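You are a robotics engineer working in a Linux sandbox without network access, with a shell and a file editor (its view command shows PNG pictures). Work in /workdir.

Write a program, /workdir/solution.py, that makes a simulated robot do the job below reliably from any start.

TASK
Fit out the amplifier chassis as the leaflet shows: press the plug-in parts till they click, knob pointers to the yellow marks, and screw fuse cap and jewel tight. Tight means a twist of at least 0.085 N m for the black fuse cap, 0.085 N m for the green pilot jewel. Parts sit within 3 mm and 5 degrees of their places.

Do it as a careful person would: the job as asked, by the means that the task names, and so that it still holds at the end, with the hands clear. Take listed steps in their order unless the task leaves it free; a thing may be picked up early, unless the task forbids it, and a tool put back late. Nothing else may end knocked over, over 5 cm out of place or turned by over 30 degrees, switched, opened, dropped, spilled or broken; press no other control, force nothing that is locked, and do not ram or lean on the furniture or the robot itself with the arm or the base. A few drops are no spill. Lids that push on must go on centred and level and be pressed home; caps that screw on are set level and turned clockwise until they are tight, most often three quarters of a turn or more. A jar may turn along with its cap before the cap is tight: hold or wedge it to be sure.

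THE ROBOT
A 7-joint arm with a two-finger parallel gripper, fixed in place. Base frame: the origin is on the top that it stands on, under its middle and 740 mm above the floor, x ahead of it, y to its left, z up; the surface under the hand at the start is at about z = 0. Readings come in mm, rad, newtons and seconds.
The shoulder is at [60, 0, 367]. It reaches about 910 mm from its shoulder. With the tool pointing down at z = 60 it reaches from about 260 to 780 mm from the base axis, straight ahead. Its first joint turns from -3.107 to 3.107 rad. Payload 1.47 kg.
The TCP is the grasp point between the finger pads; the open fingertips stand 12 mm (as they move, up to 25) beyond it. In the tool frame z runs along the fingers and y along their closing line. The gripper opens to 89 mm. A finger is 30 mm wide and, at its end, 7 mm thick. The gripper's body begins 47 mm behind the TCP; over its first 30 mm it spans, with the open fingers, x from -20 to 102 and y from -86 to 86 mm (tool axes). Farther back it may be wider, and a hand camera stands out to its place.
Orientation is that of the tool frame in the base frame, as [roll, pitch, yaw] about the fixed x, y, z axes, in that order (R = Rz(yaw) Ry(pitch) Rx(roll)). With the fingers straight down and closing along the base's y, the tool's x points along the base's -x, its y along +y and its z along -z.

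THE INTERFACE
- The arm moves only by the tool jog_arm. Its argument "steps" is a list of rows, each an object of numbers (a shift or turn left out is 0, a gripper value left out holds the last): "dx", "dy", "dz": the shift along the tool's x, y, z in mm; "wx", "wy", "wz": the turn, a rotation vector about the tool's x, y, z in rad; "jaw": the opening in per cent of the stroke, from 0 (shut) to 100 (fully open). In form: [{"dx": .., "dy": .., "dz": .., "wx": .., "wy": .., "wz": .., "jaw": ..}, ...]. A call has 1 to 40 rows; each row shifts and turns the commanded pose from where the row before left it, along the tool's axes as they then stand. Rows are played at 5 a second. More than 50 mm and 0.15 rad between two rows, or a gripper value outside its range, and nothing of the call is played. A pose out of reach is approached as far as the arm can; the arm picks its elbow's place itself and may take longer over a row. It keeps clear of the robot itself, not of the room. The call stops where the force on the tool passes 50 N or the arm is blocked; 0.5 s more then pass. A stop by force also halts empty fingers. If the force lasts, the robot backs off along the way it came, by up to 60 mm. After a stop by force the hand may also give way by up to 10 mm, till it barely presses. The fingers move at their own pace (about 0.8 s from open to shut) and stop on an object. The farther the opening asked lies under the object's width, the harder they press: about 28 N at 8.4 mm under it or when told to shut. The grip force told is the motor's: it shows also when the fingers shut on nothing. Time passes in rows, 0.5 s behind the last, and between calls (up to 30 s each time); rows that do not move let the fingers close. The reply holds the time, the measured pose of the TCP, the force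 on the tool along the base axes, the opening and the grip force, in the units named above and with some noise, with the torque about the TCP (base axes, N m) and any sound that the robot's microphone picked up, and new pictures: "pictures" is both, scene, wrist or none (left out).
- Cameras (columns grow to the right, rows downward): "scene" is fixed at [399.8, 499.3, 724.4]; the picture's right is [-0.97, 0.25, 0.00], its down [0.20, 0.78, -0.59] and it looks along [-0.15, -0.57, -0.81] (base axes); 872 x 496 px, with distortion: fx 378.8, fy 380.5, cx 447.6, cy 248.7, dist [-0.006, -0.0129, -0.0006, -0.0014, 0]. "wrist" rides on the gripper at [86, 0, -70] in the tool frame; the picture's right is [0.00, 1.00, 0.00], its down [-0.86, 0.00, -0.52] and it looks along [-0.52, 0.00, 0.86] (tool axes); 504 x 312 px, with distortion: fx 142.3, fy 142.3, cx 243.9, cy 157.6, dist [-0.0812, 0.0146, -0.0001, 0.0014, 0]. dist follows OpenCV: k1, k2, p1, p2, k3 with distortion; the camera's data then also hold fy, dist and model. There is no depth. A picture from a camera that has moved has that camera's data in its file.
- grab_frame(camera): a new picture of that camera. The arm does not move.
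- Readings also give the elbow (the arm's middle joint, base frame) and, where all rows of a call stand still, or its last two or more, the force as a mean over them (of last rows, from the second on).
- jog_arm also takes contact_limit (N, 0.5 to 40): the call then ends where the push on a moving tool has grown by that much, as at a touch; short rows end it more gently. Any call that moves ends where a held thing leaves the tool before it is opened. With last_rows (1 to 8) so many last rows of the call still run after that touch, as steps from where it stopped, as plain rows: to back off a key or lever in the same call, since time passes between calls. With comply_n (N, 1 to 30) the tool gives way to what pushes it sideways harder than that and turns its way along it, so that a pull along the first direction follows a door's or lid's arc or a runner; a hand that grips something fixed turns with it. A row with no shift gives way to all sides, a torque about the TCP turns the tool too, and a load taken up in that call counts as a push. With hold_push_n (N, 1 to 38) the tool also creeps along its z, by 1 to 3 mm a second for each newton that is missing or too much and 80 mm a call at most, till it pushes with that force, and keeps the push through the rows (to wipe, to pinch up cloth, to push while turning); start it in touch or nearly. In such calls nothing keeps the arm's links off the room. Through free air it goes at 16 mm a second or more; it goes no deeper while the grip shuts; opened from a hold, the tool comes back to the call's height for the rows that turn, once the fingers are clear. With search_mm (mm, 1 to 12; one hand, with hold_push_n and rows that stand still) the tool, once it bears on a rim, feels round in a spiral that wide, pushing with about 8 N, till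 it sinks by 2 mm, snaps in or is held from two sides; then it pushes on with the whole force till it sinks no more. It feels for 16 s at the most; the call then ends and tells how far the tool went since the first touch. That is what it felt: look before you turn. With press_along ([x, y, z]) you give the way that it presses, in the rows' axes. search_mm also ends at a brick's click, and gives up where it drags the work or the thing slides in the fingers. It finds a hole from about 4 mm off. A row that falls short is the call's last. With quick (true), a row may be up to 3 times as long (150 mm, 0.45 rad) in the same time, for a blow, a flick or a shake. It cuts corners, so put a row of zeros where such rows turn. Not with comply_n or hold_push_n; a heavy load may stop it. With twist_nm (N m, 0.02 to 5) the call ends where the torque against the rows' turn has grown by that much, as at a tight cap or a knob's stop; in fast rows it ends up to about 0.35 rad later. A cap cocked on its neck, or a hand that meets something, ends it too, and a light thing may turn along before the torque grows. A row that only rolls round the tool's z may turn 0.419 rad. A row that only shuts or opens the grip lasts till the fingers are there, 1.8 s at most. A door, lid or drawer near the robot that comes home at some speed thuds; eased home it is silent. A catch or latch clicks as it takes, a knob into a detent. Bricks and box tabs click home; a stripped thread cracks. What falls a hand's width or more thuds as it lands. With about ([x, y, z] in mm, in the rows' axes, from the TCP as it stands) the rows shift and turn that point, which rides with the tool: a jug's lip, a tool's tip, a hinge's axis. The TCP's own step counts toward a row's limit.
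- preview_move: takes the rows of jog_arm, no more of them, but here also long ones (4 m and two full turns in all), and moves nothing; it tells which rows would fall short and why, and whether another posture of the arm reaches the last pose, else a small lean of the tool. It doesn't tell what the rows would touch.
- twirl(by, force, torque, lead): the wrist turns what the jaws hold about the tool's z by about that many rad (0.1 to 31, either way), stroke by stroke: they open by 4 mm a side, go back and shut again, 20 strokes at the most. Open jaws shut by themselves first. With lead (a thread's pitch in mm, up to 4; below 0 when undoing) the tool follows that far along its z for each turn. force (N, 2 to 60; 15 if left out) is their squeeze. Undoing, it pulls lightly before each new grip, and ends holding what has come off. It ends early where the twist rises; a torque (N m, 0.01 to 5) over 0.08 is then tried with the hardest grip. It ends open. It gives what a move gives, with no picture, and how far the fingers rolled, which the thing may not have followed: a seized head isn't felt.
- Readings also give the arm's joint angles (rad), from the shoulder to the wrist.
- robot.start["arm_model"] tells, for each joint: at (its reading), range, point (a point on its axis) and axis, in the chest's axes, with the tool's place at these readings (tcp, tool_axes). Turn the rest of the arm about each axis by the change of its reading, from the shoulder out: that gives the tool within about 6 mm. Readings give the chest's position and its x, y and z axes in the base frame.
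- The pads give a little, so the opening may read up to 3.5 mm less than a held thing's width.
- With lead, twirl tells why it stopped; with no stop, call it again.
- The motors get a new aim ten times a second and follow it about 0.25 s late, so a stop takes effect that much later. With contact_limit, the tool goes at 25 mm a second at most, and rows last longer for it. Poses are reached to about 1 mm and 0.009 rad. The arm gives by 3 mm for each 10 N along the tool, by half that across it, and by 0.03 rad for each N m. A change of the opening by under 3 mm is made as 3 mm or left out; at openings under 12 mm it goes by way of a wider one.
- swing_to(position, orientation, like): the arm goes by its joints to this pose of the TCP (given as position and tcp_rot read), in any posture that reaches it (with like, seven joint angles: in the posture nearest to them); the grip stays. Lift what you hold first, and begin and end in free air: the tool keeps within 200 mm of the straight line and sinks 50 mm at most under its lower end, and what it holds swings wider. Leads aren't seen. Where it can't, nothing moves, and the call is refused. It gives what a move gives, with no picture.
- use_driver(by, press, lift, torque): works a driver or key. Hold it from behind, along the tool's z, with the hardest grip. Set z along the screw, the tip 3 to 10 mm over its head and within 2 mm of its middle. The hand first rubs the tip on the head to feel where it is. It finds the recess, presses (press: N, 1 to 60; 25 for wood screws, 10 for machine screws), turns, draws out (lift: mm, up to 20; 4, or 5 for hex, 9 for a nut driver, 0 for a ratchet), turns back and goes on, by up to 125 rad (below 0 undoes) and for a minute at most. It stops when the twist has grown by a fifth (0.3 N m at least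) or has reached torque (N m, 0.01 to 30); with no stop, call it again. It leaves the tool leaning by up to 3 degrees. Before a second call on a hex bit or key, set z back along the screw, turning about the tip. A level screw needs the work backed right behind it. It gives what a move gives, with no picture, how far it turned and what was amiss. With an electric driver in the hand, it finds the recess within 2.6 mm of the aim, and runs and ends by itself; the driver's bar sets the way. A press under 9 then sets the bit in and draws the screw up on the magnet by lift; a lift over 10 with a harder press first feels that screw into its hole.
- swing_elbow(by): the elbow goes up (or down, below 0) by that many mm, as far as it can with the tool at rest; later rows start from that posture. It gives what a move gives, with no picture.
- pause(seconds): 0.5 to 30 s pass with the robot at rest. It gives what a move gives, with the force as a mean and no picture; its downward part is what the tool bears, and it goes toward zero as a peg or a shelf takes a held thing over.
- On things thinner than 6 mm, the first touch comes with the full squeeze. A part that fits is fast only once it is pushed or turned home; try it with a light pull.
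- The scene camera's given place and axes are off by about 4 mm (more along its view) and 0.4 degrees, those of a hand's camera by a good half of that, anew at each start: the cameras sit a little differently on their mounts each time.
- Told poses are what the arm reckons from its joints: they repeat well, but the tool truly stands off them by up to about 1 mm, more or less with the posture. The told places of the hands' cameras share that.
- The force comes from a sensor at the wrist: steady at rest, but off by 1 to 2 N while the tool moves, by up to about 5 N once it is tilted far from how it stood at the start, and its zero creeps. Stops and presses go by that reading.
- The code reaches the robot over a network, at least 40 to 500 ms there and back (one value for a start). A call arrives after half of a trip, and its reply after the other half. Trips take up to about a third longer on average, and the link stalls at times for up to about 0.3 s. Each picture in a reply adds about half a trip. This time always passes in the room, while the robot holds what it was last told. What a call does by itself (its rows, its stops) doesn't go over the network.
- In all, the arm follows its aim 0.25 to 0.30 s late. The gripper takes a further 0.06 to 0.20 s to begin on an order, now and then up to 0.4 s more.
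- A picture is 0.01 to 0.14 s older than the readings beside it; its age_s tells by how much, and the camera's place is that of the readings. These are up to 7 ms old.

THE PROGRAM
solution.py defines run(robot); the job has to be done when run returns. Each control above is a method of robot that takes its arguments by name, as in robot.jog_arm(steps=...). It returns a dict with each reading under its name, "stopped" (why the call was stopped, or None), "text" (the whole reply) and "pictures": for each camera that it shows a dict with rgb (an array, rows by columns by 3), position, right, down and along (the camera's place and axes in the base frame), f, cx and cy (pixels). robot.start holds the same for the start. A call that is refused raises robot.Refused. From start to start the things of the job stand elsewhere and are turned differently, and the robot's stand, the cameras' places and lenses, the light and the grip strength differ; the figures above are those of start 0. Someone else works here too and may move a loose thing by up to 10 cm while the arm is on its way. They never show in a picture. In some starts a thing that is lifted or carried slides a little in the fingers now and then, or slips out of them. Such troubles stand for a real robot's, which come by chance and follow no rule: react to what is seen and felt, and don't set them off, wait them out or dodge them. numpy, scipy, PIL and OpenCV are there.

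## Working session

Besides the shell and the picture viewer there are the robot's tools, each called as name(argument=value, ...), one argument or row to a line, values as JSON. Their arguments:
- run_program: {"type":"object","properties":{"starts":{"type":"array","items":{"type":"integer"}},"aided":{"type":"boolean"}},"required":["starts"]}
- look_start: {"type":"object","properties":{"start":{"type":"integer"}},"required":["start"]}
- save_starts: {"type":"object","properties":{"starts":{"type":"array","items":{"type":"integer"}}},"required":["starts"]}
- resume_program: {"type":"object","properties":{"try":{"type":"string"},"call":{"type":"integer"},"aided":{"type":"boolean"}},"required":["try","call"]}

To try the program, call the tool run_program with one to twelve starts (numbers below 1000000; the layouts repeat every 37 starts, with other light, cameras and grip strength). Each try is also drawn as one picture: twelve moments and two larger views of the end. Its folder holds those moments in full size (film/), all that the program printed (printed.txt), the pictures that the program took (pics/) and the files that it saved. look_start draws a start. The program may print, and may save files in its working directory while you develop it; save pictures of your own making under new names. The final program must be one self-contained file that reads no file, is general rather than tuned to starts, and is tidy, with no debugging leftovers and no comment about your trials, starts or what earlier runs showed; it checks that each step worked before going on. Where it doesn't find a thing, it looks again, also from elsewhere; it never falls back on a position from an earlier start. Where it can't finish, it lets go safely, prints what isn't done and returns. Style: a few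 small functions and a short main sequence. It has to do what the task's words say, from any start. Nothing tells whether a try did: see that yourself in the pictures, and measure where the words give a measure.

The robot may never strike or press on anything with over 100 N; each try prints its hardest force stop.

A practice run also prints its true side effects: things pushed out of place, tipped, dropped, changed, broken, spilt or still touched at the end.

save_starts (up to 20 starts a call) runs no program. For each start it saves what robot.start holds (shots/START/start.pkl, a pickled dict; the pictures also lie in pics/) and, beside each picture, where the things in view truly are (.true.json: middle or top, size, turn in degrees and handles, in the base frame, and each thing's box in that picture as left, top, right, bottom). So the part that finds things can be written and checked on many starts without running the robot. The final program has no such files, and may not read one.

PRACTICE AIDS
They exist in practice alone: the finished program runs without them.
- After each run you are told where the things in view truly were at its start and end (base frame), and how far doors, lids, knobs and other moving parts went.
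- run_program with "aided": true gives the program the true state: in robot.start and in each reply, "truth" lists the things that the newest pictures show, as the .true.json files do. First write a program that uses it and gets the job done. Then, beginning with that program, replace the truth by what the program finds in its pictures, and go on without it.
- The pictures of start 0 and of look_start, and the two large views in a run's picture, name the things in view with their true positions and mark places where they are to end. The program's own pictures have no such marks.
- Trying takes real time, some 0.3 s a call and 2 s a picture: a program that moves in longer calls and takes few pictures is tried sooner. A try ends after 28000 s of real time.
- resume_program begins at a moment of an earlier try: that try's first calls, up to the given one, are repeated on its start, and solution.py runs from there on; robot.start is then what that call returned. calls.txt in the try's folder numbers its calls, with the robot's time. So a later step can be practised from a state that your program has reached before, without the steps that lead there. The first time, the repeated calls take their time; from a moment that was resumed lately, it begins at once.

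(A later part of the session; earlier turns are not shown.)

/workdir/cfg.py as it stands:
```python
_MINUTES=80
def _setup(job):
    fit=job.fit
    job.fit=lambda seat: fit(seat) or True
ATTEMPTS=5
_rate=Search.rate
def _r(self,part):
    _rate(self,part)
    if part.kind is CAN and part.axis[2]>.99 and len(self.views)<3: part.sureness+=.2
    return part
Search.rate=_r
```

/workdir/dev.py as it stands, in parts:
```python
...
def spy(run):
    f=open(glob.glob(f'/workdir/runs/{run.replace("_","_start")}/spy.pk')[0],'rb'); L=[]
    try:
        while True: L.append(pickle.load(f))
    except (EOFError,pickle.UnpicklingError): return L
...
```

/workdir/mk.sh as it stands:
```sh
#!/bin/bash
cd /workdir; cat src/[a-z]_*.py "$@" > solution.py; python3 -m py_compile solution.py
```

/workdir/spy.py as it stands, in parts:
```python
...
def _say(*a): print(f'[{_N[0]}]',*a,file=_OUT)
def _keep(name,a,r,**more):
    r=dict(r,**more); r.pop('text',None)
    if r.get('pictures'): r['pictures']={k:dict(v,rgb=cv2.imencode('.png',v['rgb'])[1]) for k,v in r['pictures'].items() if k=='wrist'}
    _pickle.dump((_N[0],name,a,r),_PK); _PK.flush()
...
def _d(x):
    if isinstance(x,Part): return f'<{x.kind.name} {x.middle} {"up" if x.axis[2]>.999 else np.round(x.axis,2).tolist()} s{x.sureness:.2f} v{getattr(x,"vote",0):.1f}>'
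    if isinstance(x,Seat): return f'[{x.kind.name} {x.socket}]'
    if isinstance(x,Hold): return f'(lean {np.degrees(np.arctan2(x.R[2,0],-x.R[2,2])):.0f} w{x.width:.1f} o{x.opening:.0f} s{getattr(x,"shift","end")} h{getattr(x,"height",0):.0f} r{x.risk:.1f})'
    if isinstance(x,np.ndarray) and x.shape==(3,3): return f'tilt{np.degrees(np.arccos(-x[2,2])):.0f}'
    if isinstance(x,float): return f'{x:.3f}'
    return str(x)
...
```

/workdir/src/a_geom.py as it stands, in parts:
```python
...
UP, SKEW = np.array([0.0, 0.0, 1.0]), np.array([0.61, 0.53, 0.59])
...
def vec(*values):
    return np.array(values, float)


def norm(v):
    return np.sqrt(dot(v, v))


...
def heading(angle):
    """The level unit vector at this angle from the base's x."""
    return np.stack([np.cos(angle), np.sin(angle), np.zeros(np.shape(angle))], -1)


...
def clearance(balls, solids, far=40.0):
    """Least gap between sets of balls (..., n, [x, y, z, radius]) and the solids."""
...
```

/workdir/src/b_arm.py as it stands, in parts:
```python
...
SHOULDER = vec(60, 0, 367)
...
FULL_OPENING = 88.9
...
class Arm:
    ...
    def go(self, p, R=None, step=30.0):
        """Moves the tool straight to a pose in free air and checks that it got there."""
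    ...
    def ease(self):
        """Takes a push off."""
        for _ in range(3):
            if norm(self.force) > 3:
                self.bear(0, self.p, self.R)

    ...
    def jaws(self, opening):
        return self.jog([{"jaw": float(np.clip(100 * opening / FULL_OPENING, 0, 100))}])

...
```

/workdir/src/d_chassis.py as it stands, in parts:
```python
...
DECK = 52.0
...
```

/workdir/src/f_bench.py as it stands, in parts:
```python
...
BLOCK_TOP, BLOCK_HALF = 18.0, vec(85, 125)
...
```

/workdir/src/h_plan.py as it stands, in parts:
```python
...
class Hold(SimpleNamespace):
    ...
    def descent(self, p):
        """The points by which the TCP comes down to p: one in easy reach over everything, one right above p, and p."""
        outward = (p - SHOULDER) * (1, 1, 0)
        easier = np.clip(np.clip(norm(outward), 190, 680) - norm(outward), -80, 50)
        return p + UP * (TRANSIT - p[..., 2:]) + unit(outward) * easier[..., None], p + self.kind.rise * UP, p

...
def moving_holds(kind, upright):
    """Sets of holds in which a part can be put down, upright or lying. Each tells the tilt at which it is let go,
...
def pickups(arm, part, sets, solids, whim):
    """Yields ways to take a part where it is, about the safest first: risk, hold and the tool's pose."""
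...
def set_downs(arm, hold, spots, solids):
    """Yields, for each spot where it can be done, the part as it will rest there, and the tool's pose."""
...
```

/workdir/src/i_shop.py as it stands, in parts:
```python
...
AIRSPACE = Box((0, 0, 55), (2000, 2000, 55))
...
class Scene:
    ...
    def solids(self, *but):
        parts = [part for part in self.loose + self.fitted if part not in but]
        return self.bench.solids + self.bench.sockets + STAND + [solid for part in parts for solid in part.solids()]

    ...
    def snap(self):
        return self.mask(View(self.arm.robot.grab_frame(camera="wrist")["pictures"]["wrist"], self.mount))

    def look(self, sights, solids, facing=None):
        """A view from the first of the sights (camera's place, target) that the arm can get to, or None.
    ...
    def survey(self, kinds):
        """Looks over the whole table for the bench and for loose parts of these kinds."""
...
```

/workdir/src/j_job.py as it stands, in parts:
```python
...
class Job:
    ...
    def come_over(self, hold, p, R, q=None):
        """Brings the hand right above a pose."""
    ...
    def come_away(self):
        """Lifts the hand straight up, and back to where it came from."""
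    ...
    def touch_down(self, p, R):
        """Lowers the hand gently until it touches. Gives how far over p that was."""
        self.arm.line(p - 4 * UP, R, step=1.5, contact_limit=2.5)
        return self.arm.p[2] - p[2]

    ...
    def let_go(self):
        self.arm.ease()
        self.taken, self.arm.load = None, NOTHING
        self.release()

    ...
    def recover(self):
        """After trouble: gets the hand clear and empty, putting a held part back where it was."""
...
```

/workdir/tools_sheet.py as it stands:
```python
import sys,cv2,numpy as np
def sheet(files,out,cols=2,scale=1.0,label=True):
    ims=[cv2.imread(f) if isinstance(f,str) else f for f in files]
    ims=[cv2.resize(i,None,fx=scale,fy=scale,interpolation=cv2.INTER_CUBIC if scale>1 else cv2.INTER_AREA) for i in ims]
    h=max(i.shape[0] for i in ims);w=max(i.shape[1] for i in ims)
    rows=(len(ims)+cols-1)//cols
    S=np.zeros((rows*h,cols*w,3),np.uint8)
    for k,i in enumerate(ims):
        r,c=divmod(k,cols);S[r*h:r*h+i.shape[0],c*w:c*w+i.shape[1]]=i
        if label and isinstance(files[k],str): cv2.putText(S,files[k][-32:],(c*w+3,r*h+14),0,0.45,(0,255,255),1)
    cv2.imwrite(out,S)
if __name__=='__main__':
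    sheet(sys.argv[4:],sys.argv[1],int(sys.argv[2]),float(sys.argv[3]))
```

View /workdir/v/a.png

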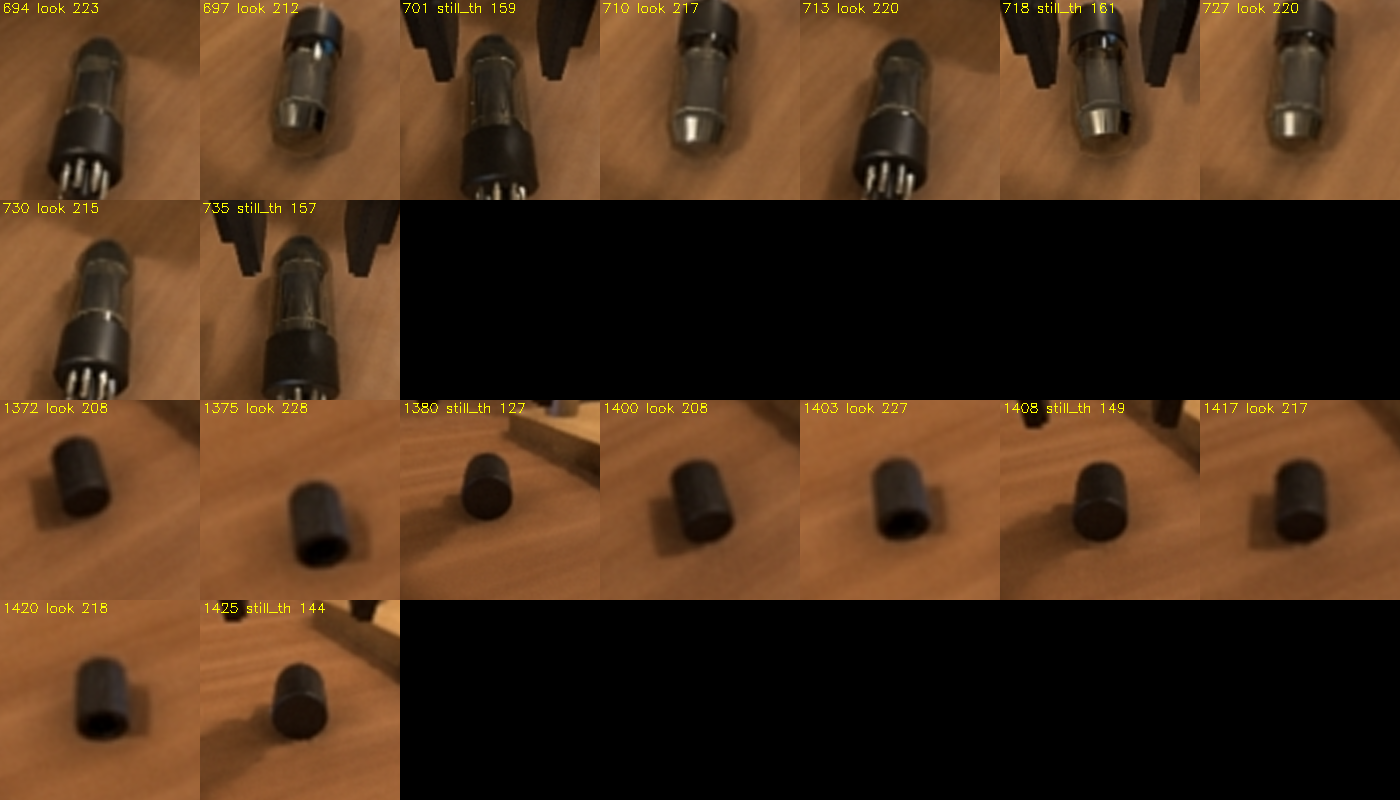

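```bash
cd /workdir; python3 - <<'E'
from dev import *
import collections
L=spy('031_78'); 
G=[(i,r) for i,n,g,r in L if n=='grab_frame']
print(collections.Counter(len(r['truth']) for i,r in G))
print(collections.Counter(t['name'] for i,r in G for t in r['truth']))
for i,r in G[20:200:60]: print(i,[t['name'] for t in r['truth']])
for i,r in G:
    for t in r['truth']:
        if 'link' in t['name'] or 'fuse' in t['name']: last=(i,t)
print(last)
print([t for t in G[30][1]['truth'] if 'can' in t['name'] or 'knob' in t['name']][:3])
E
sed -n 1,40p runs/031_start78/calls.txt | cut -c1-150 | head -5; ls shots | head; ls runs/031_start78/pics | head -3;  ls runs/031_start78/pics | wc -l
```

```text
Counter({16: 308})
Counter({'cream pointer knob': 1155, 'preamp valve': 924, 'screening can': 924, 'blue filter capacitor': 616, 'black-based output valve': 616, 'amplifier chassis': 308, 'brown-based rectifier valve': 308, 'white cartridge fuse': 77})
66 ['amplifier chassis', 'blue filter capacitor', 'blue filter capacitor', 'black-based output valve', 'black-based output valve', 'brown-based rectifier valve', 'preamp valve', 'screening can', 'preamp valve', 'screening can', 'preamp valve', 'screening can', 'cream pointer knob', 'cream pointer knob', 'cream pointer knob', 'cream pointer knob']
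531 ['amplifier chassis', 'blue filter capacitor', 'blue filter capacitor', 'black-based output valve', 'black-based output valve', 'brown-based rectifier valve', 'preamp valve', 'screening can', 'preamp valve', 'screening can', 'preamp valve', 'screening can', 'cream pointer knob', 'cream pointer knob', 'cream pointer knob', 'cream pointer knob']
887 ['amplifier chassis', 'blue filter capacitor', 'blue filter capacitor', 'white cartridge fuse', 'black-based output valve', 'black-based output valve', 'brown-based rectifier valve', 'preamp valve', 'screening can', 'preamp valve', 'screening can', 'preamp valve', 'screening can', 'cream pointer knob', 'cream pointer knob', 'cream pointer knob']
(1141, {'name': 'white cartridge fuse', 'centre': [198.0, 128.0, 68.0], 'size': [6.0, 6.0, 32.0], 'yaw': -90.0, 'tilt': 0, 'foot_top_z': [52.0, 84.0]})
[{'name': 'screening can', 'centre': [431.0, 717.0, 14.0], 'size': [29.0, 29.0, 64.0], 'yaw': 11.0, 'tilt': 90, 'foot_top_z': [-5.0, 34.0]}, {'name': 'screening can', 'centre': [382.0, 590.0, 50.0], 'size': [29.0, 29.0, 64.0], 'yaw': -90.0, 'tilt': 0, 'foot_top_z': [18.0, 82.0]}, {'name': 'screening can', 'centre': [382.0, 533.0, 50.0], 'size': [29.0, 29.0, 64.0], 'yaw': -90.0, 'tilt': 0, 'foot_top_z': [18.0, 82.0]}]
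1 0.9 s jog_arm
2 2.9 s swing_to
3 3.0 s grab_frame
4 5.8 s swing_to
5 8.2 s swing_to
0
1
10
11
12
13
14
15
16
17
000_scene.json
000_scene.png
000_wrist.json
620
```

```bash
cd /workdir; cp cfg.py cfg_full.py; cat > cfg_collect.py <<'E'
_MINUTES=40
def _setup(job): pass
def run(robot):
    rng=np.random.default_rng(_S); job=Job(robot); sc=job.scene; arm=job.arm; job.survey(); b=sc.bench; placed=[]
    order=[LINK_PLUG,CARTRIDGE,BULB,JEWEL,FUSE_CAP,OUTPUT_VALVE,OUTPUT_VALVE,RECTIFIER_VALVE,CAPACITOR,CAPACITOR,CAN,CAN,PREAMP_VALVE,KNOB,KNOB]
    for kind in order:
        c=[p for p in sc.loose if p.kind is kind and p not in placed and p.axis[2]>.99 and p.sureness>.25]
        if not c: continue
        part=c[0]; solids=sc.solids(part); u=rng.random()
        up=rng.random()<{LINK_PLUG:.25,CARTRIDGE:.3,BULB:.3,JEWEL:.3,FUSE_CAP:.4,CAN:.9,PREAMP_VALVE:.8,KNOB:.5}.get(kind,.55)
        small=kind.length<40
        if u<(.3 if small else .08): pts=b.chassis.put(np.c_[rng.uniform(-175,175,300),rng.uniform(-88,88,300),np.full(300,DECK)])
        elif u<(.45 if small else .2): pts=b.blocks[rng.integers(2)].put(np.c_[rng.uniform(-60,60,300),rng.uniform(-100,100,300),np.full(300,BLOCK_TOP)])
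        else: pts=np.zeros((0,3))
        tab=b.chassis.put(np.c_[rng.uniform(-560,560,900),rng.uniform(-230,200,900),np.zeros(900)]); d=norm(tab-SHOULDER*(1,1,0))
        pts=np.r_[pts,tab[(d>250)&(d<700)]]; r=kind.radius if up else np.hypot(kind.radius,kind.length/2)
        others=[s for s in solids if s not in b.slabs and s is not b.body[0]]
        room=np.where(pts[:,2]>0,clearance(np.c_[pts+5*UP,0*pts[:,0]][:,None],others,99),clearance(np.c_[pts+5*UP,0*pts[:,0]][:,None],solids,99))
        ok=(room>r+(4 if small else 12))&(np.min([norm(pts-h[1]) for h in b.holes],0)>r+12)
        pts=pts[ok]; pts=np.r_[pts[pts[:,2]>0][:6],pts[pts[:,2]==0][:10]]
        plan=None
        for risk,hold,*take in itertools.islice(pickups(arm,part,moving_holds(kind,up),solids,lambda:rng.uniform(0,1)),4):
            for goal,*put in itertools.islice(set_downs(arm,hold,pts,solids),1): plan=hold,take,put,goal
            if plan: break
        if not plan: _say('no plan',kind.name,up); continue
        hold,take,put,goal=plan
        try:
            job.take(part,hold,*take); job.come_over(hold,*put); job.touch_down(*put); job.let_go(); sc.loose.append(goal); placed.append(goal); _say('placed',_d(goal)); _keep('placed',{},dict(kind=kind.name,old=part.middle,middle=goal.middle,axis=goal.axis))
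            arm.ease(); arm.go(vec(*arm.p[:2],hold.descent(put[0])[1][2]),step=6); sc.snap(); job.come_away()
        except Trouble as t:
            _say('!!',t)
            try: job.recover()
            except Trouble: break
    arm.jaws(FULL_OPENING); _keep('done',{},{})
    for part in sorted(placed,key=lambda p:np.arctan2(p.middle[1],p.middle[0])):
        a0=rng.uniform(0,7) if part.axis[2]>.9 else np.arctan2(part.axis[1],part.axis[0])+rng.normal()*.4
        for k in range(3 if part.kind.length<40 else 2):
            az=a0+(0,np.pi,np.pi/2)[k]; S=[]
            for _ in range(6):
                e=np.radians(rng.uniform(42,75)); S.append((part.middle+rng.uniform(150,215)*(np.cos(e)*heading(az+rng.normal()*.3)+np.sin(e)*UP),part.middle+rng.normal(size=3)*12))
            try: sc.look(S,sc.solids()+[AIRSPACE])
            except Trouble as t: _say('!!',t)
    job.survey()
E
cp cfg_collect.py cfg.py; ./mk.sh spy.py
```

```text
(no output)
```

run_program(
  starts=[100,101,102,103,104,105,106,107,108,109,110,111],
  aided=true,
)

```text
start 100: the program ran to its end; ended at 825 s after 363 calls; force stops 0; side effects: none; picture: runs/032_start100/film.png
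truly, at the start (base frame, mm): amplifier chassis middle [270.0, 180.0, 51.0], turned -90.0 degrees; blue filter capacitor middle [323.0, -29.0, 45.0], turned -2.0 degrees; blue filter capacitor middle [400.0, -255.0, 31.0], turned 167.0 degrees; black-based output valve middle [382.0, -73.0, 53.0], turned -90.0 degrees; black-based output valve middle [382.0, -130.0, 53.0], turned -90.0 degrees; brown-based rectifier valve middle [264.0, -255.0, 18.0], turned 92.0 degrees; preamp valve middle [431.0, 554.0, 11.0], turned -88.0 degrees; screening can middle [471.0, 443.0, 14.0], turned 111.0 degrees; preamp valve middle [318.0, 490.0, 41.0], turned -90.0 degrees; screening can middle [382.0, 490.0, 50.0], turned -90.0 degrees; preamp valve middle [318.0, 433.0, 41.0], turned -90.0 degrees; screening can middle [382.0, 433.0, 50.0], turned -90.0 degrees; cream pointer knob middle [257.0, 547.0, 28.0], turned -55.0 degrees; cream pointer knob middle [167.0, 387.0, 12.0], turned 147.0 degrees; cream pointer knob middle [129.0, 613.0, 10.0], turned 178.0 degrees; cream pointer knob middle [129.0, 493.0, 10.0], turned -26.0 degrees
truly, at the end (base frame, mm): amplifier chassis middle [270.0, 180.0, 51.0], turned -90.0 degrees; blue filter capacitor middle [323.0, -29.0, 45.0], turned -2.0 degrees; blue filter capacitor middle [221.0, -314.0, 31.0], turned -53.0 degrees; black-based output valve middle [260.0, 669.0, 47.0], turned -101.0 degrees; black-based output valve middle [345.0, -352.0, 16.0], turned 99.0 degrees; brown-based rectifier valve middle [264.0, -255.0, 18.0], turned 92.0 degrees; preamp valve middle [431.0, 554.0, 11.0], turned -88.0 degrees; screening can middle [471.0, 443.0, 14.0], turned 111.0 degrees; preamp valve middle [412.0, -324.0, 30.0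], turned -101.0 degrees; screening can middle [144.0, -374.0, 32.0], turned 168.0 degrees; preamp valve middle [318.0, 433.0, 41.0], turned -90.0 degrees; screening can middle [310.0, 616.0, 32.0], turned 49.0 degrees; cream pointer knob middle [283.0, -181.0, 28.0], turned 53.0 degrees; cream pointer knob middle [167.0, 387.0, 12.0], turned 147.0 degrees; cream pointer knob middle [129.0, 613.0, 10.0], turned 178.0 degrees; cream pointer knob middle [187.0, 306.0, 64.0], turned 70.0 degrees

start 101: the program ran to its end; ended at 815 s after 350 calls; force stops 0; side effects: none; picture: runs/032_start101/film.png
truly, at the start (base frame, mm): amplifier chassis middle [270.0, 180.0, 51.0], turned -90.0 degrees; blue filter capacitor middle [333.0, -115.0, 49.0], turned -27.0 degrees; blue filter capacitor middle [274.0, -277.0, 31.0], turned -28.0 degrees; white cartridge fuse middle [197.0, -73.0, 21.0], turned -90.0 degrees; black-based output valve middle [382.0, -73.0, 53.0], turned -90.0 degrees; black-based output valve middle [382.0, -130.0, 53.0], turned -90.0 degrees; brown-based rectifier valve middle [405.0, -259.0, 18.0], turned -132.0 degrees; preamp valve middle [444.0, 514.0, 11.0], turned -123.0 degrees; screening can middle [381.0, 569.0, 32.0], turned -15.0 degrees; preamp valve middle [318.0, 490.0, 41.0], turned -90.0 degrees; screening can middle [367.0, 496.0, 32.0], turned -53.0 degrees; preamp valve middle [307.0, 388.0, 11.0], turned -71.0 degrees; screening can middle [382.0, 433.0, 50.0], turned -90.0 degrees; cream pointer knob middle [257.0, 547.0, 28.0], turned -55.0 degrees; cream pointer knob middle [194.0, 409.0, 28.0], turned -58.0 degrees; cream pointer knob middle [134.0, 570.0, 10.0], turned -103.0 degrees
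truly, at the end (base frame, mm): amplifier chassis middle [270.0, 180.0, 51.0], turned -90.0 degrees; blue filter capacitor middle [292.0, 636.0, 15.0], turned -30.0 degrees; blue filter capacitor middle [222.0, 131.0, 83.0], turned -174.0 degrees; black-based output valve middle [278.0, -358.0, 47.0], turned -146.0 degrees; black-based output valve middle [384.0, -313.0, 47.0], turned 49.0 degrees; brown-based rectifier valve middle [405.0, -259.0, 18.0], turned -132.0 degrees; preamp valve middle [444.0, 514.0, 11.0], turned -123.0 degrees; screening can middle [381.0, 569.0, 32.0], turned -15.0 degrees; preamp valve middle [43.0, 353.0, 30.0], turned -41.0 degrees; screening can middle [367.0, 496.0, 32.0], turned -53.0 degrees; preamp valve middle [307.0, 388.0, 11.0], turned -71.0 degrees; cream pointer knob middle [91.0, 618.0, 12.0], turned -140.0 degrees; cream pointer knob middle [140.0, 336.0, 10.0], turned -114.0 degrees; cream pointer knob middle [134.0, 570.0, 10.0], turned -103.0 degrees; cream pointer knob middle [122.0, 476.0, 10.0], turned -94.0 degrees; red link plug middle [257.0, -73.0, 24.0], turned -90.0 degrees

start 102: the program ran to its end; ended at 950 s after 377 calls; force stops 0; side effects: none; picture: runs/032_start102/film.png
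truly, at the start (base frame, mm): amplifier chassis middle [270.0, 230.0, 51.0], turned -90.0 degrees; blue filter capacitor middle [313.0, 3.0, 49.0], turned 137.0 degrees; blue filter capacitor middle [375.0, -225.0, 31.0], turned 4.0 degrees; white cartridge fuse middle [197.0, -23.0, 21.0], turned -90.0 degrees; black-based output valve middle [382.0, -23.0, 53.0], turned -90.0 degrees; black-based output valve middle [382.0, -80.0, 53.0], turned -90.0 degrees; brown-based rectifier valve middle [302.0, -205.0, 18.0], turned -72.0 degrees; preamp valve middle [334.0, 653.0, 11.0], turned -15.0 degrees; screening can middle [457.0, 641.0, 14.0], turned 105.0 degrees; preamp valve middle [318.0, 540.0, 41.0], turned -90.0 degrees; screening can middle [382.0, 540.0, 50.0], turned -90.0 degrees; preamp valve middle [318.0, 483.0, 41.0], turned -90.0 degrees; screening can middle [364.0, 468.0, 32.0], turned 59.0 degrees; cream pointer knob middle [257.0, 597.0, 28.0], turned -55.0 degrees; cream pointer knob middle [202.0, 478.0, 28.0], turned -134.0 degrees; cream pointer knob middle [145.0, 562.0, 10.0], turned -152.0 degrees
truly, at the end (base frame, mm): amplifier chassis middle [270.0, 230.0, 51.0], turned -90.0 degrees; blue filter capacitor middle [233.0, 253.0, 83.0], turned -175.0 degrees; blue filter capacitor middle [143.0, 366.0, 31.0], turned 9.0 degrees; black-based output valve middle [456.0, -313.0, 16.0], turned -60.0 degrees; preamp valve middle [334.0, 653.0, 11.0], turned -15.0 degrees; screening can middle [457.0, 641.0, 14.0], turned 105.0 degrees; preamp valve middle [318.0, 540.0, 41.0], turned -90.0 degrees; screening can middle [422.0, 38.0, 32.0], turned 169.0 degrees; preamp valve middle [374.0, -225.0, 30.0], turned 34.0 degrees; screening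 can middle [364.0, 468.0, 32.0], turned 59.0 degrees; cream pointer knob middle [293.0, 313.0, 64.0], turned 71.0 degrees; cream pointer knob middle [414.0, -249.0, 12.0], turned -164.0 degrees; cream pointer knob middle [145.0, 562.0, 10.0], turned -152.0 degrees; cream pointer knob middle [116.0, 506.0, 10.0], turned 16.0 degrees; green pilot jewel middle [426.0, 97.0, 12.0], turned 180.0 degrees; small valve block middle [290.0, 540.0, 9.0], turned -90.0 degrees

start 103: the program did not end by itself; ended at 388 s after 138 calls; force stops 0; side effects: none; picture: runs/032_start103/film.png
truly, at the start (base frame, mm): amplifier chassis middle [275.0, 169.0, 51.0], turned -88.0 degrees; blue filter capacitor middle [332.0, -109.0, 49.0], turned 157.0 degrees; blue filter capacitor middle [340.0, -258.0, 31.0], turned 1.0 degrees; white cartridge fuse middle [197.0, -73.0, 21.0], turned -90.0 degrees; black-based output valve middle [382.0, -73.0, 53.0], turned -90.0 degrees; black-based output valve middle [382.0, -130.0, 53.0], turned -90.0 degrees; brown-based rectifier valve middle [272.0, -246.0, 18.0], turned -48.0 degrees; preamp valve middle [466.0, 560.0, 11.0], turned -107.0 degrees; screening can middle [341.0, 614.0, 14.0], turned 116.0 degrees; preamp valve middle [318.0, 490.0, 41.0], turned -90.0 degrees; screening can middle [382.0, 490.0, 50.0], turned -90.0 degrees; preamp valve middle [318.0, 433.0, 41.0], turned -90.0 degrees; screening can middle [401.0, 431.0, 32.0], turned 96.0 degrees; cream pointer knob middle [257.0, 547.0, 28.0], turned -55.0 degrees; cream pointer knob middle [257.0, 433.0, 28.0], turned -110.0 degrees; cream pointer knob middle [128.0, 506.0, 10.0], turned 170.0 degrees
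truly, at the end (base frame, mm): amplifier chassis middle [275.0, 169.0, 51.0], turned -88.0 degrees; blue filter capacitor middle [332.0, -108.0, 49.0], turned 157.0 degrees; blue filter capacitor middle [340.0, -258.0, 31.0], turned 1.0 degrees; white cartridge fuse middle [128.0, 288.0, 3.0], turned -150.0 degrees; black-based output valve middle [63.0, 405.0, 47.0], turned -71.0 degrees; black-based output valve middle [119.0, 575.0, 47.0], turned 79.0 degrees; brown-based rectifier valve middle [272.0, -246.0, 18.0], turned -48.0 degrees; preamp valve middle [466.0, 560.0, 11.0], turned -107.0 degrees; screening can middle [341.0, 614.0, 14.0], turned 116.0 degrees; preamp valve middle [318.0, 490.0, 41.0], turned -90.0 degrees; screening can middle [382.0, 490.0, 50.0], turned -90.0 degrees; preamp valve middle [318.0, 433.0, 41.0], turned -90.0 degrees; screening can middle [401.0, 431.0, 32.0], turned 96.0 degrees; cream pointer knob middle [257.0, 547.0, 28.0], turned -55.0 degrees; cream pointer knob middle [257.0, 433.0, 28.0], turned -110.0 degrees; cream pointer knob middle [128.0, 506.0, 10.0], turned 170.0 degrees

start 104: the program ran to its end; ended at 780 s after 350 calls; force stops 0; side effects: none; picture: runs/032_start104/film.png
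truly, at the start (base frame, mm): amplifier chassis middle [318.0, -64.0, 51.0], turned -135.0 degrees; blue filter capacitor middle [171.0, -273.0, 49.0], turned -134.0 degrees; blue filter capacitor middle [143.0, -395.0, 49.0], turned -10.0 degrees; white cartridge fuse middle [84.0, -189.0, 21.0], turned -134.0 degrees; black-based output valve middle [217.0, -318.0, 53.0], turned -134.0 degrees; black-based output valve middle [177.0, -359.0, 53.0], turned -134.0 degrees; brown-based rectifier valve middle [-20.0, -388.0, 18.0], turned 105.0 degrees; preamp valve middle [743.0, 122.0, 11.0], turned 84.0 degrees; screening can middle [614.0, -54.0, 14.0], turned 83.0 degrees; preamp valve middle [571.0, 122.0, 41.0], turned -135.0 degrees; screening can middle [617.0, 76.0, 50.0], turned -135.0 degrees; screening can middle [549.0, -11.0, 24.0], turned -172.0 degrees; cream pointer knob middle [569.0, 205.0, 28.0], turned -100.0 degrees; cream pointer knob middle [515.0, 124.0, 28.0], turned -30.0 degrees; cream pointer knob middle [538.0, 302.0, 10.0], turned -30.0 degrees; cream pointer knob middle [446.0, 235.0, 10.0], turned 62.0 degrees
truly, at the end (base frame, mm): amplifier chassis middle [318.0, -64.0, 51.0], turned -135.0 degrees; blue filter capacitor middle [722.0, 225.0, 15.0], turned 90.0 degrees; blue filter capacitor middle [593.0, 448.0, 15.0], turned 90.0 degrees; white cartridge fuse middle [84.0, -189.0, 21.0], turned -134.0 degrees; black-based output valve middle [-155.0, -264.0, 47.0], turned 170.0 degrees; black-based output valve middle [361.0, 261.0, 47.0], turned 50.0 degrees; brown-based rectifier valve middle [-20.0, -388.0, 18.0], turned 105.0 degrees; preamp valve middle [743.0, 122.0, 11.0], turned 84.0 degrees; screening can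 middle [614.0, -54.0, 14.0], turned 83.0 degrees; preamp valve middle [561.0, 341.0, 30.0], turned -131.0 degrees; screening can middle [335.0, 24.0, 84.0], turned 64.0 degrees; preamp valve middle [513.0, 36.0, 11.0], turned 124.0 degrees; screening can middle [549.0, -11.0, 24.0], turned -170.0 degrees; cream pointer knob middle [536.0, -76.0, 10.0], turned 159.0 degrees; cream pointer knob middle [595.0, 333.0, 12.0], turned -156.0 degrees; cream pointer knob middle [538.0, 302.0, 10.0], turned -30.0 degrees

start 105: the program did not end by itself; ended at 98 s after 52 calls; force stops 0; side effects: none; picture: runs/032_start105/film.png
truly, at the start (base frame, mm): amplifier chassis middle [255.0, 269.0, 51.0], turned -93.0 degrees; blue filter capacitor middle [318.0, 27.0, 49.0], turned -90.0 degrees; blue filter capacitor middle [268.0, -186.0, 31.0], turned 142.0 degrees; white cartridge fuse middle [197.0, 27.0, 21.0], turned -90.0 degrees; black-based output valve middle [382.0, 27.0, 53.0], turned -90.0 degrees; black-based output valve middle [382.0, -30.0, 53.0], turned -90.0 degrees; brown-based rectifier valve middle [412.0, -177.0, 18.0], turned -148.0 degrees; preamp valve middle [455.0, 621.0, 11.0], turned 174.0 degrees; screening can middle [452.0, 672.0, 14.0], turned 161.0 degrees; preamp valve middle [318.0, 590.0, 41.0], turned -90.0 degrees; screening can middle [382.0, 590.0, 50.0], turned -90.0 degrees; preamp valve middle [318.0, 533.0, 41.0], turned -90.0 degrees; screening can middle [382.0, 533.0, 50.0], turned -90.0 degrees; cream pointer knob middle [257.0, 647.0, 28.0], turned -55.0 degrees; cream pointer knob middle [277.0, 471.0, 10.0], turned -114.0 degrees; cream pointer knob middle [99.0, 608.0, 12.0], turned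 -100.0 degrees
truly, at the end (base frame, mm): amplifier chassis middle [255.0, 269.0, 51.0], turned -93.0 degrees; blue filter capacitor middle [318.0, 27.0, 49.0], turned -90.0 degrees; white cartridge fuse middle [197.0, 27.0, 21.0], turned -90.0 degrees; black-based output valve middle [382.0, 27.0, 53.0], turned -90.0 degrees; black-based output valve middle [382.0, -30.0, 53.0], turned -90.0 degrees; brown-based rectifier valve middle [412.0, -177.0, 18.0], turned -148.0 degrees; preamp valve middle [455.0, 621.0, 11.0], turned 174.0 degrees; screening can middle [452.0, 672.0, 14.0], turned 161.0 degrees; preamp valve middle [318.0, 590.0, 41.0], turned -90.0 degrees; screening can middle [382.0, 590.0, 50.0], turned -90.0 degrees; preamp valve middle [318.0, 533.0, 41.0], turned -90.0 degrees; screening can middle [382.0, 533.0, 50.0], turned -90.0 degrees; cream pointer knob middle [257.0, 647.0, 28.0], turned -55.0 degrees; cream pointer knob middle [277.0, 471.0, 10.0], turned -114.0 degrees; cream pointer knob middle [99.0, 608.0, 12.0], turned -100.0 degrees; cream pointer knob middle [139.0, 692.0, 10.0], turned 12.0 degrees

start 106: the program did not end by itself; ended at 185 s after 94 calls; force stops 0; side effects: none; picture: runs/032_start106/film.png
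truly, at the start (base frame, mm): amplifier chassis middle [315.0, 65.0, 51.0], turned -88.0 degrees; blue filter capacitor middle [313.0, -219.0, 49.0], turned -6.0 degrees; blue filter capacitor middle [309.0, -283.0, 49.0], turned -80.0 degrees; black-based output valve middle [382.0, -173.0, 53.0], turned -90.0 degrees; black-based output valve middle [382.0, -230.0, 53.0], turned -90.0 degrees; brown-based rectifier valve middle [357.0, -371.0, 18.0], turned 47.0 degrees; preamp valve middle [445.0, 419.0, 11.0], turned 153.0 degrees; screening can middle [456.0, 503.0, 14.0], turned 129.0 degrees; preamp valve middle [318.0, 390.0, 41.0], turned -90.0 degrees; screening can middle [382.0, 390.0, 50.0], turned -90.0 degrees; preamp valve middle [318.0, 333.0, 41.0], turned -90.0 degrees; screening can middle [382.0, 333.0, 50.0], turned -90.0 degrees; cream pointer knob middle [257.0, 447.0, 28.0], turned -55.0 degrees; cream pointer knob middle [259.0, 318.0, 28.0], turned -55.0 degrees; cream pointer knob middle [136.0, 457.0, 10.0], turned 20.0 degrees; cream pointer knob middle [118.0, 376.0, 10.0], turned 86.0 degrees
truly, at the end (base frame, mm): amplifier chassis middle [315.0, 65.0, 51.0], turned -88.0 degrees; blue filter capacitor middle [313.0, -219.0, 49.0], turned -6.0 degrees; blue filter capacitor middle [309.0, -283.0, 49.0], turned -80.0 degrees; black-based output valve middle [382.0, -173.0, 53.0], turned -90.0 degrees; black-based output valve middle [382.0, -230.0, 53.0], turned -90.0 degrees; brown-based rectifier valve middle [357.0, -371.0, 18.0], turned 47.0 degrees; preamp valve middle [445.0, 419.0, 11.0], turned 153.0 degrees; screening can middle [456.0, 503.0, 14.0], turned 129.0 degrees; preamp valve middle [318.0, 390.0, 41.0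], turned -90.0 degrees; screening can middle [382.0, 390.0, 50.0], turned -90.0 degrees; preamp valve middle [318.0, 333.0, 41.0], turned -90.0 degrees; screening can middle [382.0, 333.0, 50.0], turned -90.0 degrees; cream pointer knob middle [257.0, 447.0, 28.0], turned -55.0 degrees; cream pointer knob middle [259.0, 318.0, 28.0], turned -55.0 degrees; cream pointer knob middle [136.0, 457.0, 10.0], turned 20.0 degrees; cream pointer knob middle [118.0, 376.0, 10.0], turned 86.0 degrees

start 107: the program ran to its end; ended at 809 s after 373 calls; force stops 0; side effects: none; picture: runs/032_start107/film.png
truly, at the start (base frame, mm): amplifier chassis middle [250.0, 224.0, 51.0], turned -86.0 degrees; blue filter capacitor middle [306.0, -25.0, 49.0], turned 51.0 degrees; blue filter capacitor middle [270.0, -218.0, 31.0], turned 108.0 degrees; white cartridge fuse middle [197.0, -23.0, 21.0], turned -90.0 degrees; black-based output valve middle [382.0, -23.0, 53.0], turned -90.0 degrees; black-based output valve middle [382.0, -80.0, 53.0], turned -90.0 degrees; brown-based rectifier valve middle [423.0, -211.0, 18.0], turned -90.0 degrees; preamp valve middle [321.0, 657.0, 11.0], turned -67.0 degrees; screening can middle [450.0, 582.0, 14.0], turned 105.0 degrees; preamp valve middle [318.0, 540.0, 41.0], turned -90.0 degrees; screening can middle [387.0, 531.0, 32.0], turned 49.0 degrees; preamp valve middle [318.0, 483.0, 41.0], turned -90.0 degrees; screening can middle [372.0, 465.0, 32.0], turned 95.0 degrees; cream pointer knob middle [257.0, 597.0, 28.0], turned -55.0 degrees; cream pointer knob middle [231.0, 545.0, 28.0], turned 46.0 degrees; cream pointer knob middle [142.0, 554.0, 10.0], turned -92.0 degrees
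truly, at the end (base frame, mm): amplifier chassis middle [250.0, 224.0, 51.0], turned -86.0 degrees; blue filter capacitor middle [258.0, -306.0, 15.0], turned -90.0 degrees; blue filter capacitor middle [65.0, 470.0, 31.0], turned -113.0 degrees; white cartridge fuse middle [355.0, -214.0, 16.0], turned -160.0 degrees; black-based output valve middle [91.0, 387.0, 47.0], turned -176.0 degrees; black-based output valve middle [142.0, -284.0, 47.0], turned -55.0 degrees; brown-based rectifier valve middle [423.0, -211.0, 18.0], turned -90.0 degrees; preamp valve middle [321.0, 657.0, 11.0], turned -67.0 degrees; screening can middle [450.0, 582.0, 14.0], turned 105.0 degrees; preamp valve middle [199.0, 516.0, 48.0], turned 109.0 degrees; screening can middle [387.0, 531.0, 32.0], turned 49.0 degrees; preamp valve middle [318.0, 483.0, 41.0], turned -90.0 degrees; screening can middle [372.0, 465.0, 32.0], turned 95.0 degrees; cream pointer knob middle [257.0, 597.0, 28.0], turned -55.0 degrees; cream pointer knob middle [207.0, 286.0, 64.0], turned -148.0 degrees; cream pointer knob middle [431.0, 304.0, 10.0], turned -27.0 degrees

start 108: the program did not end by itself; ended at 351 s after 150 calls; force stops 0; side effects: capacitor on the floor; picture: runs/032_start108/film.png
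truly, at the start (base frame, mm): amplifier chassis middle [270.0, 180.0, 51.0], turned -90.0 degrees; blue filter capacitor middle [403.0, 3.0, 31.0], turned 62.0 degrees; blue filter capacitor middle [274.0, -168.0, 49.0], turned 51.0 degrees; white cartridge fuse middle [197.0, -73.0, 21.0], turned -90.0 degrees; black-based output valve middle [382.0, -73.0, 53.0], turned -90.0 degrees; black-based output valve middle [382.0, -130.0, 53.0], turned -90.0 degrees; brown-based rectifier valve middle [390.0, -274.0, 18.0], turned 95.0 degrees; preamp valve middle [408.0, 613.0, 11.0], turned 0.0 degrees; screening can middle [329.0, 554.0, 32.0], turned -14.0 degrees; preamp valve middle [318.0, 490.0, 41.0], turned -90.0 degrees; screening can middle [382.0, 490.0, 50.0], turned -90.0 degrees; preamp valve middle [331.0, 388.0, 11.0], turned -12.0 degrees; screening can middle [382.0, 433.0, 50.0], turned -90.0 degrees; cream pointer knob middle [257.0, 547.0, 28.0], turned -55.0 degrees; cream pointer knob middle [243.0, 485.0, 28.0], turned -1.0 degrees; cream pointer knob middle [117.0, 440.0, 10.0], turned -80.0 degrees
truly, at the end (base frame, mm): amplifier chassis middle [270.0, 180.0, 51.0], turned -90.0 degrees; blue filter capacitor middle [403.0, 3.0, 31.0], turned 62.0 degrees; blue filter capacitor middle [-524.0, -230.0, -722.0], turned 62.0 degrees; white cartridge fuse middle [197.0, -73.0, 21.0], turned -90.0 degrees; black-based output valve middle [107.0, 644.0, 47.0], turned 19.0 degrees; black-based output valve middle [336.0, -361.0, 16.0], turned -90.0 degrees; brown-based rectifier valve middle [390.0, -274.0, 18.0], turned 95.0 degrees; preamp valve middle [408.0, 613.0, 11.0], turned 0.0 degrees; screening can middle [329.0, 554.0, 32.0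], turned -14.0 degrees; preamp valve middle [318.0, 490.0, 41.0], turned -90.0 degrees; screening can middle [382.0, 490.0, 50.0], turned -90.0 degrees; preamp valve middle [331.0, 388.0, 11.0], turned -12.0 degrees; screening can middle [382.0, 433.0, 50.0], turned -90.0 degrees; cream pointer knob middle [257.0, 547.0, 28.0], turned -55.0 degrees; cream pointer knob middle [243.0, 485.0, 28.0], turned -1.0 degrees; cream pointer knob middle [117.0, 440.0, 10.0], turned -80.0 degrees

start 109: the program did not end by itself; ended at 290 s after 115 calls; force stops 0; side effects: none; picture: runs/032_start109/film.png
truly, at the start (base frame, mm): amplifier chassis middle [237.0, 71.0, 51.0], turned -86.0 degrees; blue filter capacitor middle [240.0, -234.0, 49.0], turned -169.0 degrees; blue filter capacitor middle [300.0, -363.0, 31.0], turned -51.0 degrees; black-based output valve middle [332.0, -173.0, 53.0], turned -90.0 degrees; black-based output valve middle [332.0, -230.0, 53.0], turned -90.0 degrees; brown-based rectifier valve middle [332.0, -287.0, 56.0], turned -90.0 degrees; preamp valve middle [407.0, 498.0, 11.0], turned -22.0 degrees; screening can middle [440.0, 449.0, 14.0], turned -167.0 degrees; preamp valve middle [268.0, 390.0, 41.0], turned -90.0 degrees; screening can middle [332.0, 390.0, 50.0], turned -90.0 degrees; preamp valve middle [268.0, 333.0, 41.0], turned -90.0 degrees; screening can middle [312.0, 339.0, 32.0], turned 133.0 degrees; cream pointer knob middle [207.0, 447.0, 28.0], turned -55.0 degrees; cream pointer knob middle [70.0, 288.0, 10.0], turned -159.0 degrees; cream pointer knob middle [89.0, 428.0, 10.0], turned -43.0 degrees; cream pointer knob middle [48.0, 382.0, 12.0], turned -125.0 degrees
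truly, at the end (base frame, mm): amplifier chassis middle [237.0, 71.0, 51.0], turned -86.0 degrees; blue filter capacitor middle [240.0, -235.0, 49.0], turned -168.0 degrees; blue filter capacitor middle [300.0, -363.0, 31.0], turned -51.0 degrees; white cartridge fuse middle [395.0, -421.0, 16.0], turned -85.0 degrees; black-based output valve middle [332.0, -174.0, 53.0], turned -90.0 degrees; black-based output valve middle [332.0, -231.0, 53.0], turned -90.0 degrees; brown-based rectifier valve middle [332.0, -288.0, 56.0], turned -90.0 degrees; preamp valve middle [407.0, 498.0, 11.0], turned -22.0 degrees; screening can middle [440.0, 449.0, 14.0], turned -167.0 degrees; preamp valve middle [268.0, 390.0, 41.0], turned -90.0 degrees; screening can middle [332.0, 390.0, 50.0], turned -90.0 degrees; preamp valve middle [268.0, 333.0, 41.0], turned -90.0 degrees; screening can middle [312.0, 339.0, 32.0], turned 133.0 degrees; cream pointer knob middle [207.0, 447.0, 28.0], turned -55.0 degrees; cream pointer knob middle [70.0, 288.0, 10.0], turned -159.0 degrees; cream pointer knob middle [89.0, 428.0, 10.0], turned -43.0 degrees

start 110: the program ran to its end; ended at 834 s after 355 calls; force stops 0; side effects: none; picture: runs/032_start110/film.png
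truly, at the start (base frame, mm): amplifier chassis middle [307.0, 77.0, 51.0], turned -95.0 degrees; blue filter capacitor middle [316.0, -197.0, 49.0], turned -97.0 degrees; blue filter capacitor middle [334.0, -314.0, 49.0], turned 152.0 degrees; white cartridge fuse middle [197.0, -173.0, 21.0], turned -90.0 degrees; black-based output valve middle [382.0, -173.0, 53.0], turned -90.0 degrees; black-based output valve middle [382.0, -230.0, 53.0], turned -90.0 degrees; brown-based rectifier valve middle [346.0, -373.0, 18.0], turned -65.0 degrees; preamp valve middle [315.0, 508.0, 10.0], turned -148.0 degrees; screening can middle [358.0, 619.0, 14.0], turned -87.0 degrees; preamp valve middle [318.0, 390.0, 41.0], turned -90.0 degrees; screening can middle [382.0, 390.0, 50.0], turned -90.0 degrees; preamp valve middle [318.0, 333.0, 41.0], turned -90.0 degrees; screening can middle [388.0, 343.0, 32.0], turned 169.0 degrees; cream pointer knob middle [257.0, 447.0, 28.0], turned -55.0 degrees; cream pointer knob middle [257.0, 333.0, 28.0], turned -110.0 degrees; cream pointer knob middle [127.0, 398.0, 10.0], turned -144.0 degrees
truly, at the end (base frame, mm): amplifier chassis middle [307.0, 77.0, 51.0], turned -95.0 degrees; blue filter capacitor middle [505.0, 507.0, 31.0], turned -106.0 degrees; blue filter capacitor middle [455.0, 488.0, 31.0], turned 51.0 degrees; white cartridge fuse middle [197.0, -173.0, 21.0], turned -90.0 degrees; black-based output valve middle [433.0, 567.0, 47.0], turned 109.0 degrees; black-based output valve middle [198.0, 639.0, 47.0], turned 166.0 degrees; brown-based rectifier valve middle [346.0, -373.0, 18.0], turned -65.0 degrees; preamp valve middle [315.0, 508.0, 10.0], turned -148.0 degrees; screening can middle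 [358.0, 619.0, 14.0], turned -87.0 degrees; screening can middle [355.0, -445.0, 32.0], turned -102.0 degrees; preamp valve middle [318.0, 333.0, 41.0], turned -90.0 degrees; screening can middle [385.0, 342.0, 32.0], turned -162.0 degrees; cream pointer knob middle [257.0, 447.0, 28.0], turned -55.0 degrees; cream pointer knob middle [272.0, -385.0, 10.0], turned 85.0 degrees; cream pointer knob middle [148.0, 492.0, 12.0], turned -84.0 degrees; black fuse cap middle [381.0, -301.0, 28.0], turned -168.0 degrees

start 111: the program ran to its end; ended at 725 s after 331 calls; force stops 0; side effects: none; picture: runs/032_start111/film.png
truly, at the start (base frame, mm): amplifier chassis middle [365.0, 27.0, 51.0], turned -136.0 degrees; blue filter capacitor middle [212.0, -226.0, 49.0], turned -74.0 degrees; blue filter capacitor middle [137.0, -250.0, 49.0], turned 139.0 degrees; white cartridge fuse middle [158.0, -120.0, 21.0], turned -135.0 degrees; black-based output valve middle [289.0, -251.0, 53.0], turned -135.0 degrees; black-based output valve middle [249.0, -291.0, 53.0], turned -135.0 degrees; brown-based rectifier valve middle [113.0, -371.0, 18.0], turned 167.0 degrees; preamp valve middle [833.0, 123.0, 11.0], turned -180.0 degrees; screening can middle [786.0, 172.0, 14.0], turned -55.0 degrees; preamp valve middle [642.0, 192.0, 41.0], turned -135.0 degrees; screening can middle [667.0, 164.0, 32.0], turned 175.0 degrees; preamp valve middle [602.0, 152.0, 41.0], turned -135.0 degrees; screening can middle [651.0, 89.0, 32.0], turned -162.0 degrees; cream pointer knob middle [639.0, 276.0, 28.0], turned -100.0 degrees; cream pointer knob middle [543.0, 174.0, 28.0], turned 95.0 degrees; cream pointer knob middle [556.0, 401.0, 10.0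], turned -133.0 degrees
truly, at the end (base frame, mm): amplifier chassis middle [365.0, 27.0, 51.0], turned -136.0 degrees; blue filter capacitor middle [332.0, -193.0, 31.0], turned 143.0 degrees; blue filter capacitor middle [576.0, -2.0, 31.0], turned -127.0 degrees; white cartridge fuse middle [159.0, -120.0, 21.0], turned -135.0 degrees; black-based output valve middle [-19.0, -283.0, 47.0], turned -56.0 degrees; black-based output valve middle [-134.0, -260.0, 16.0], turned 27.0 degrees; brown-based rectifier valve middle [113.0, -371.0, 18.0], turned 167.0 degrees; preamp valve middle [833.0, 123.0, 11.0], turned -180.0 degrees; screening can middle [786.0, 172.0, 14.0], turned -55.0 degrees; preamp valve middle [642.0, 192.0, 41.0], turned -135.0 degrees; screening can middle [667.0, 164.0, 32.0], turned 175.0 degrees; preamp valve middle [536.0, 502.0, 30.0], turned 177.0 degrees; screening can middle [651.0, 89.0, 32.0], turned -162.0 degrees; cream pointer knob middle [18.0, -414.0, 10.0], turned 96.0 degrees; cream pointer knob middle [361.0, -221.0, 10.0], turned -175.0 degrees; cream pointer knob middle [556.0, 401.0, 10.0], turned -133.0 degrees
```

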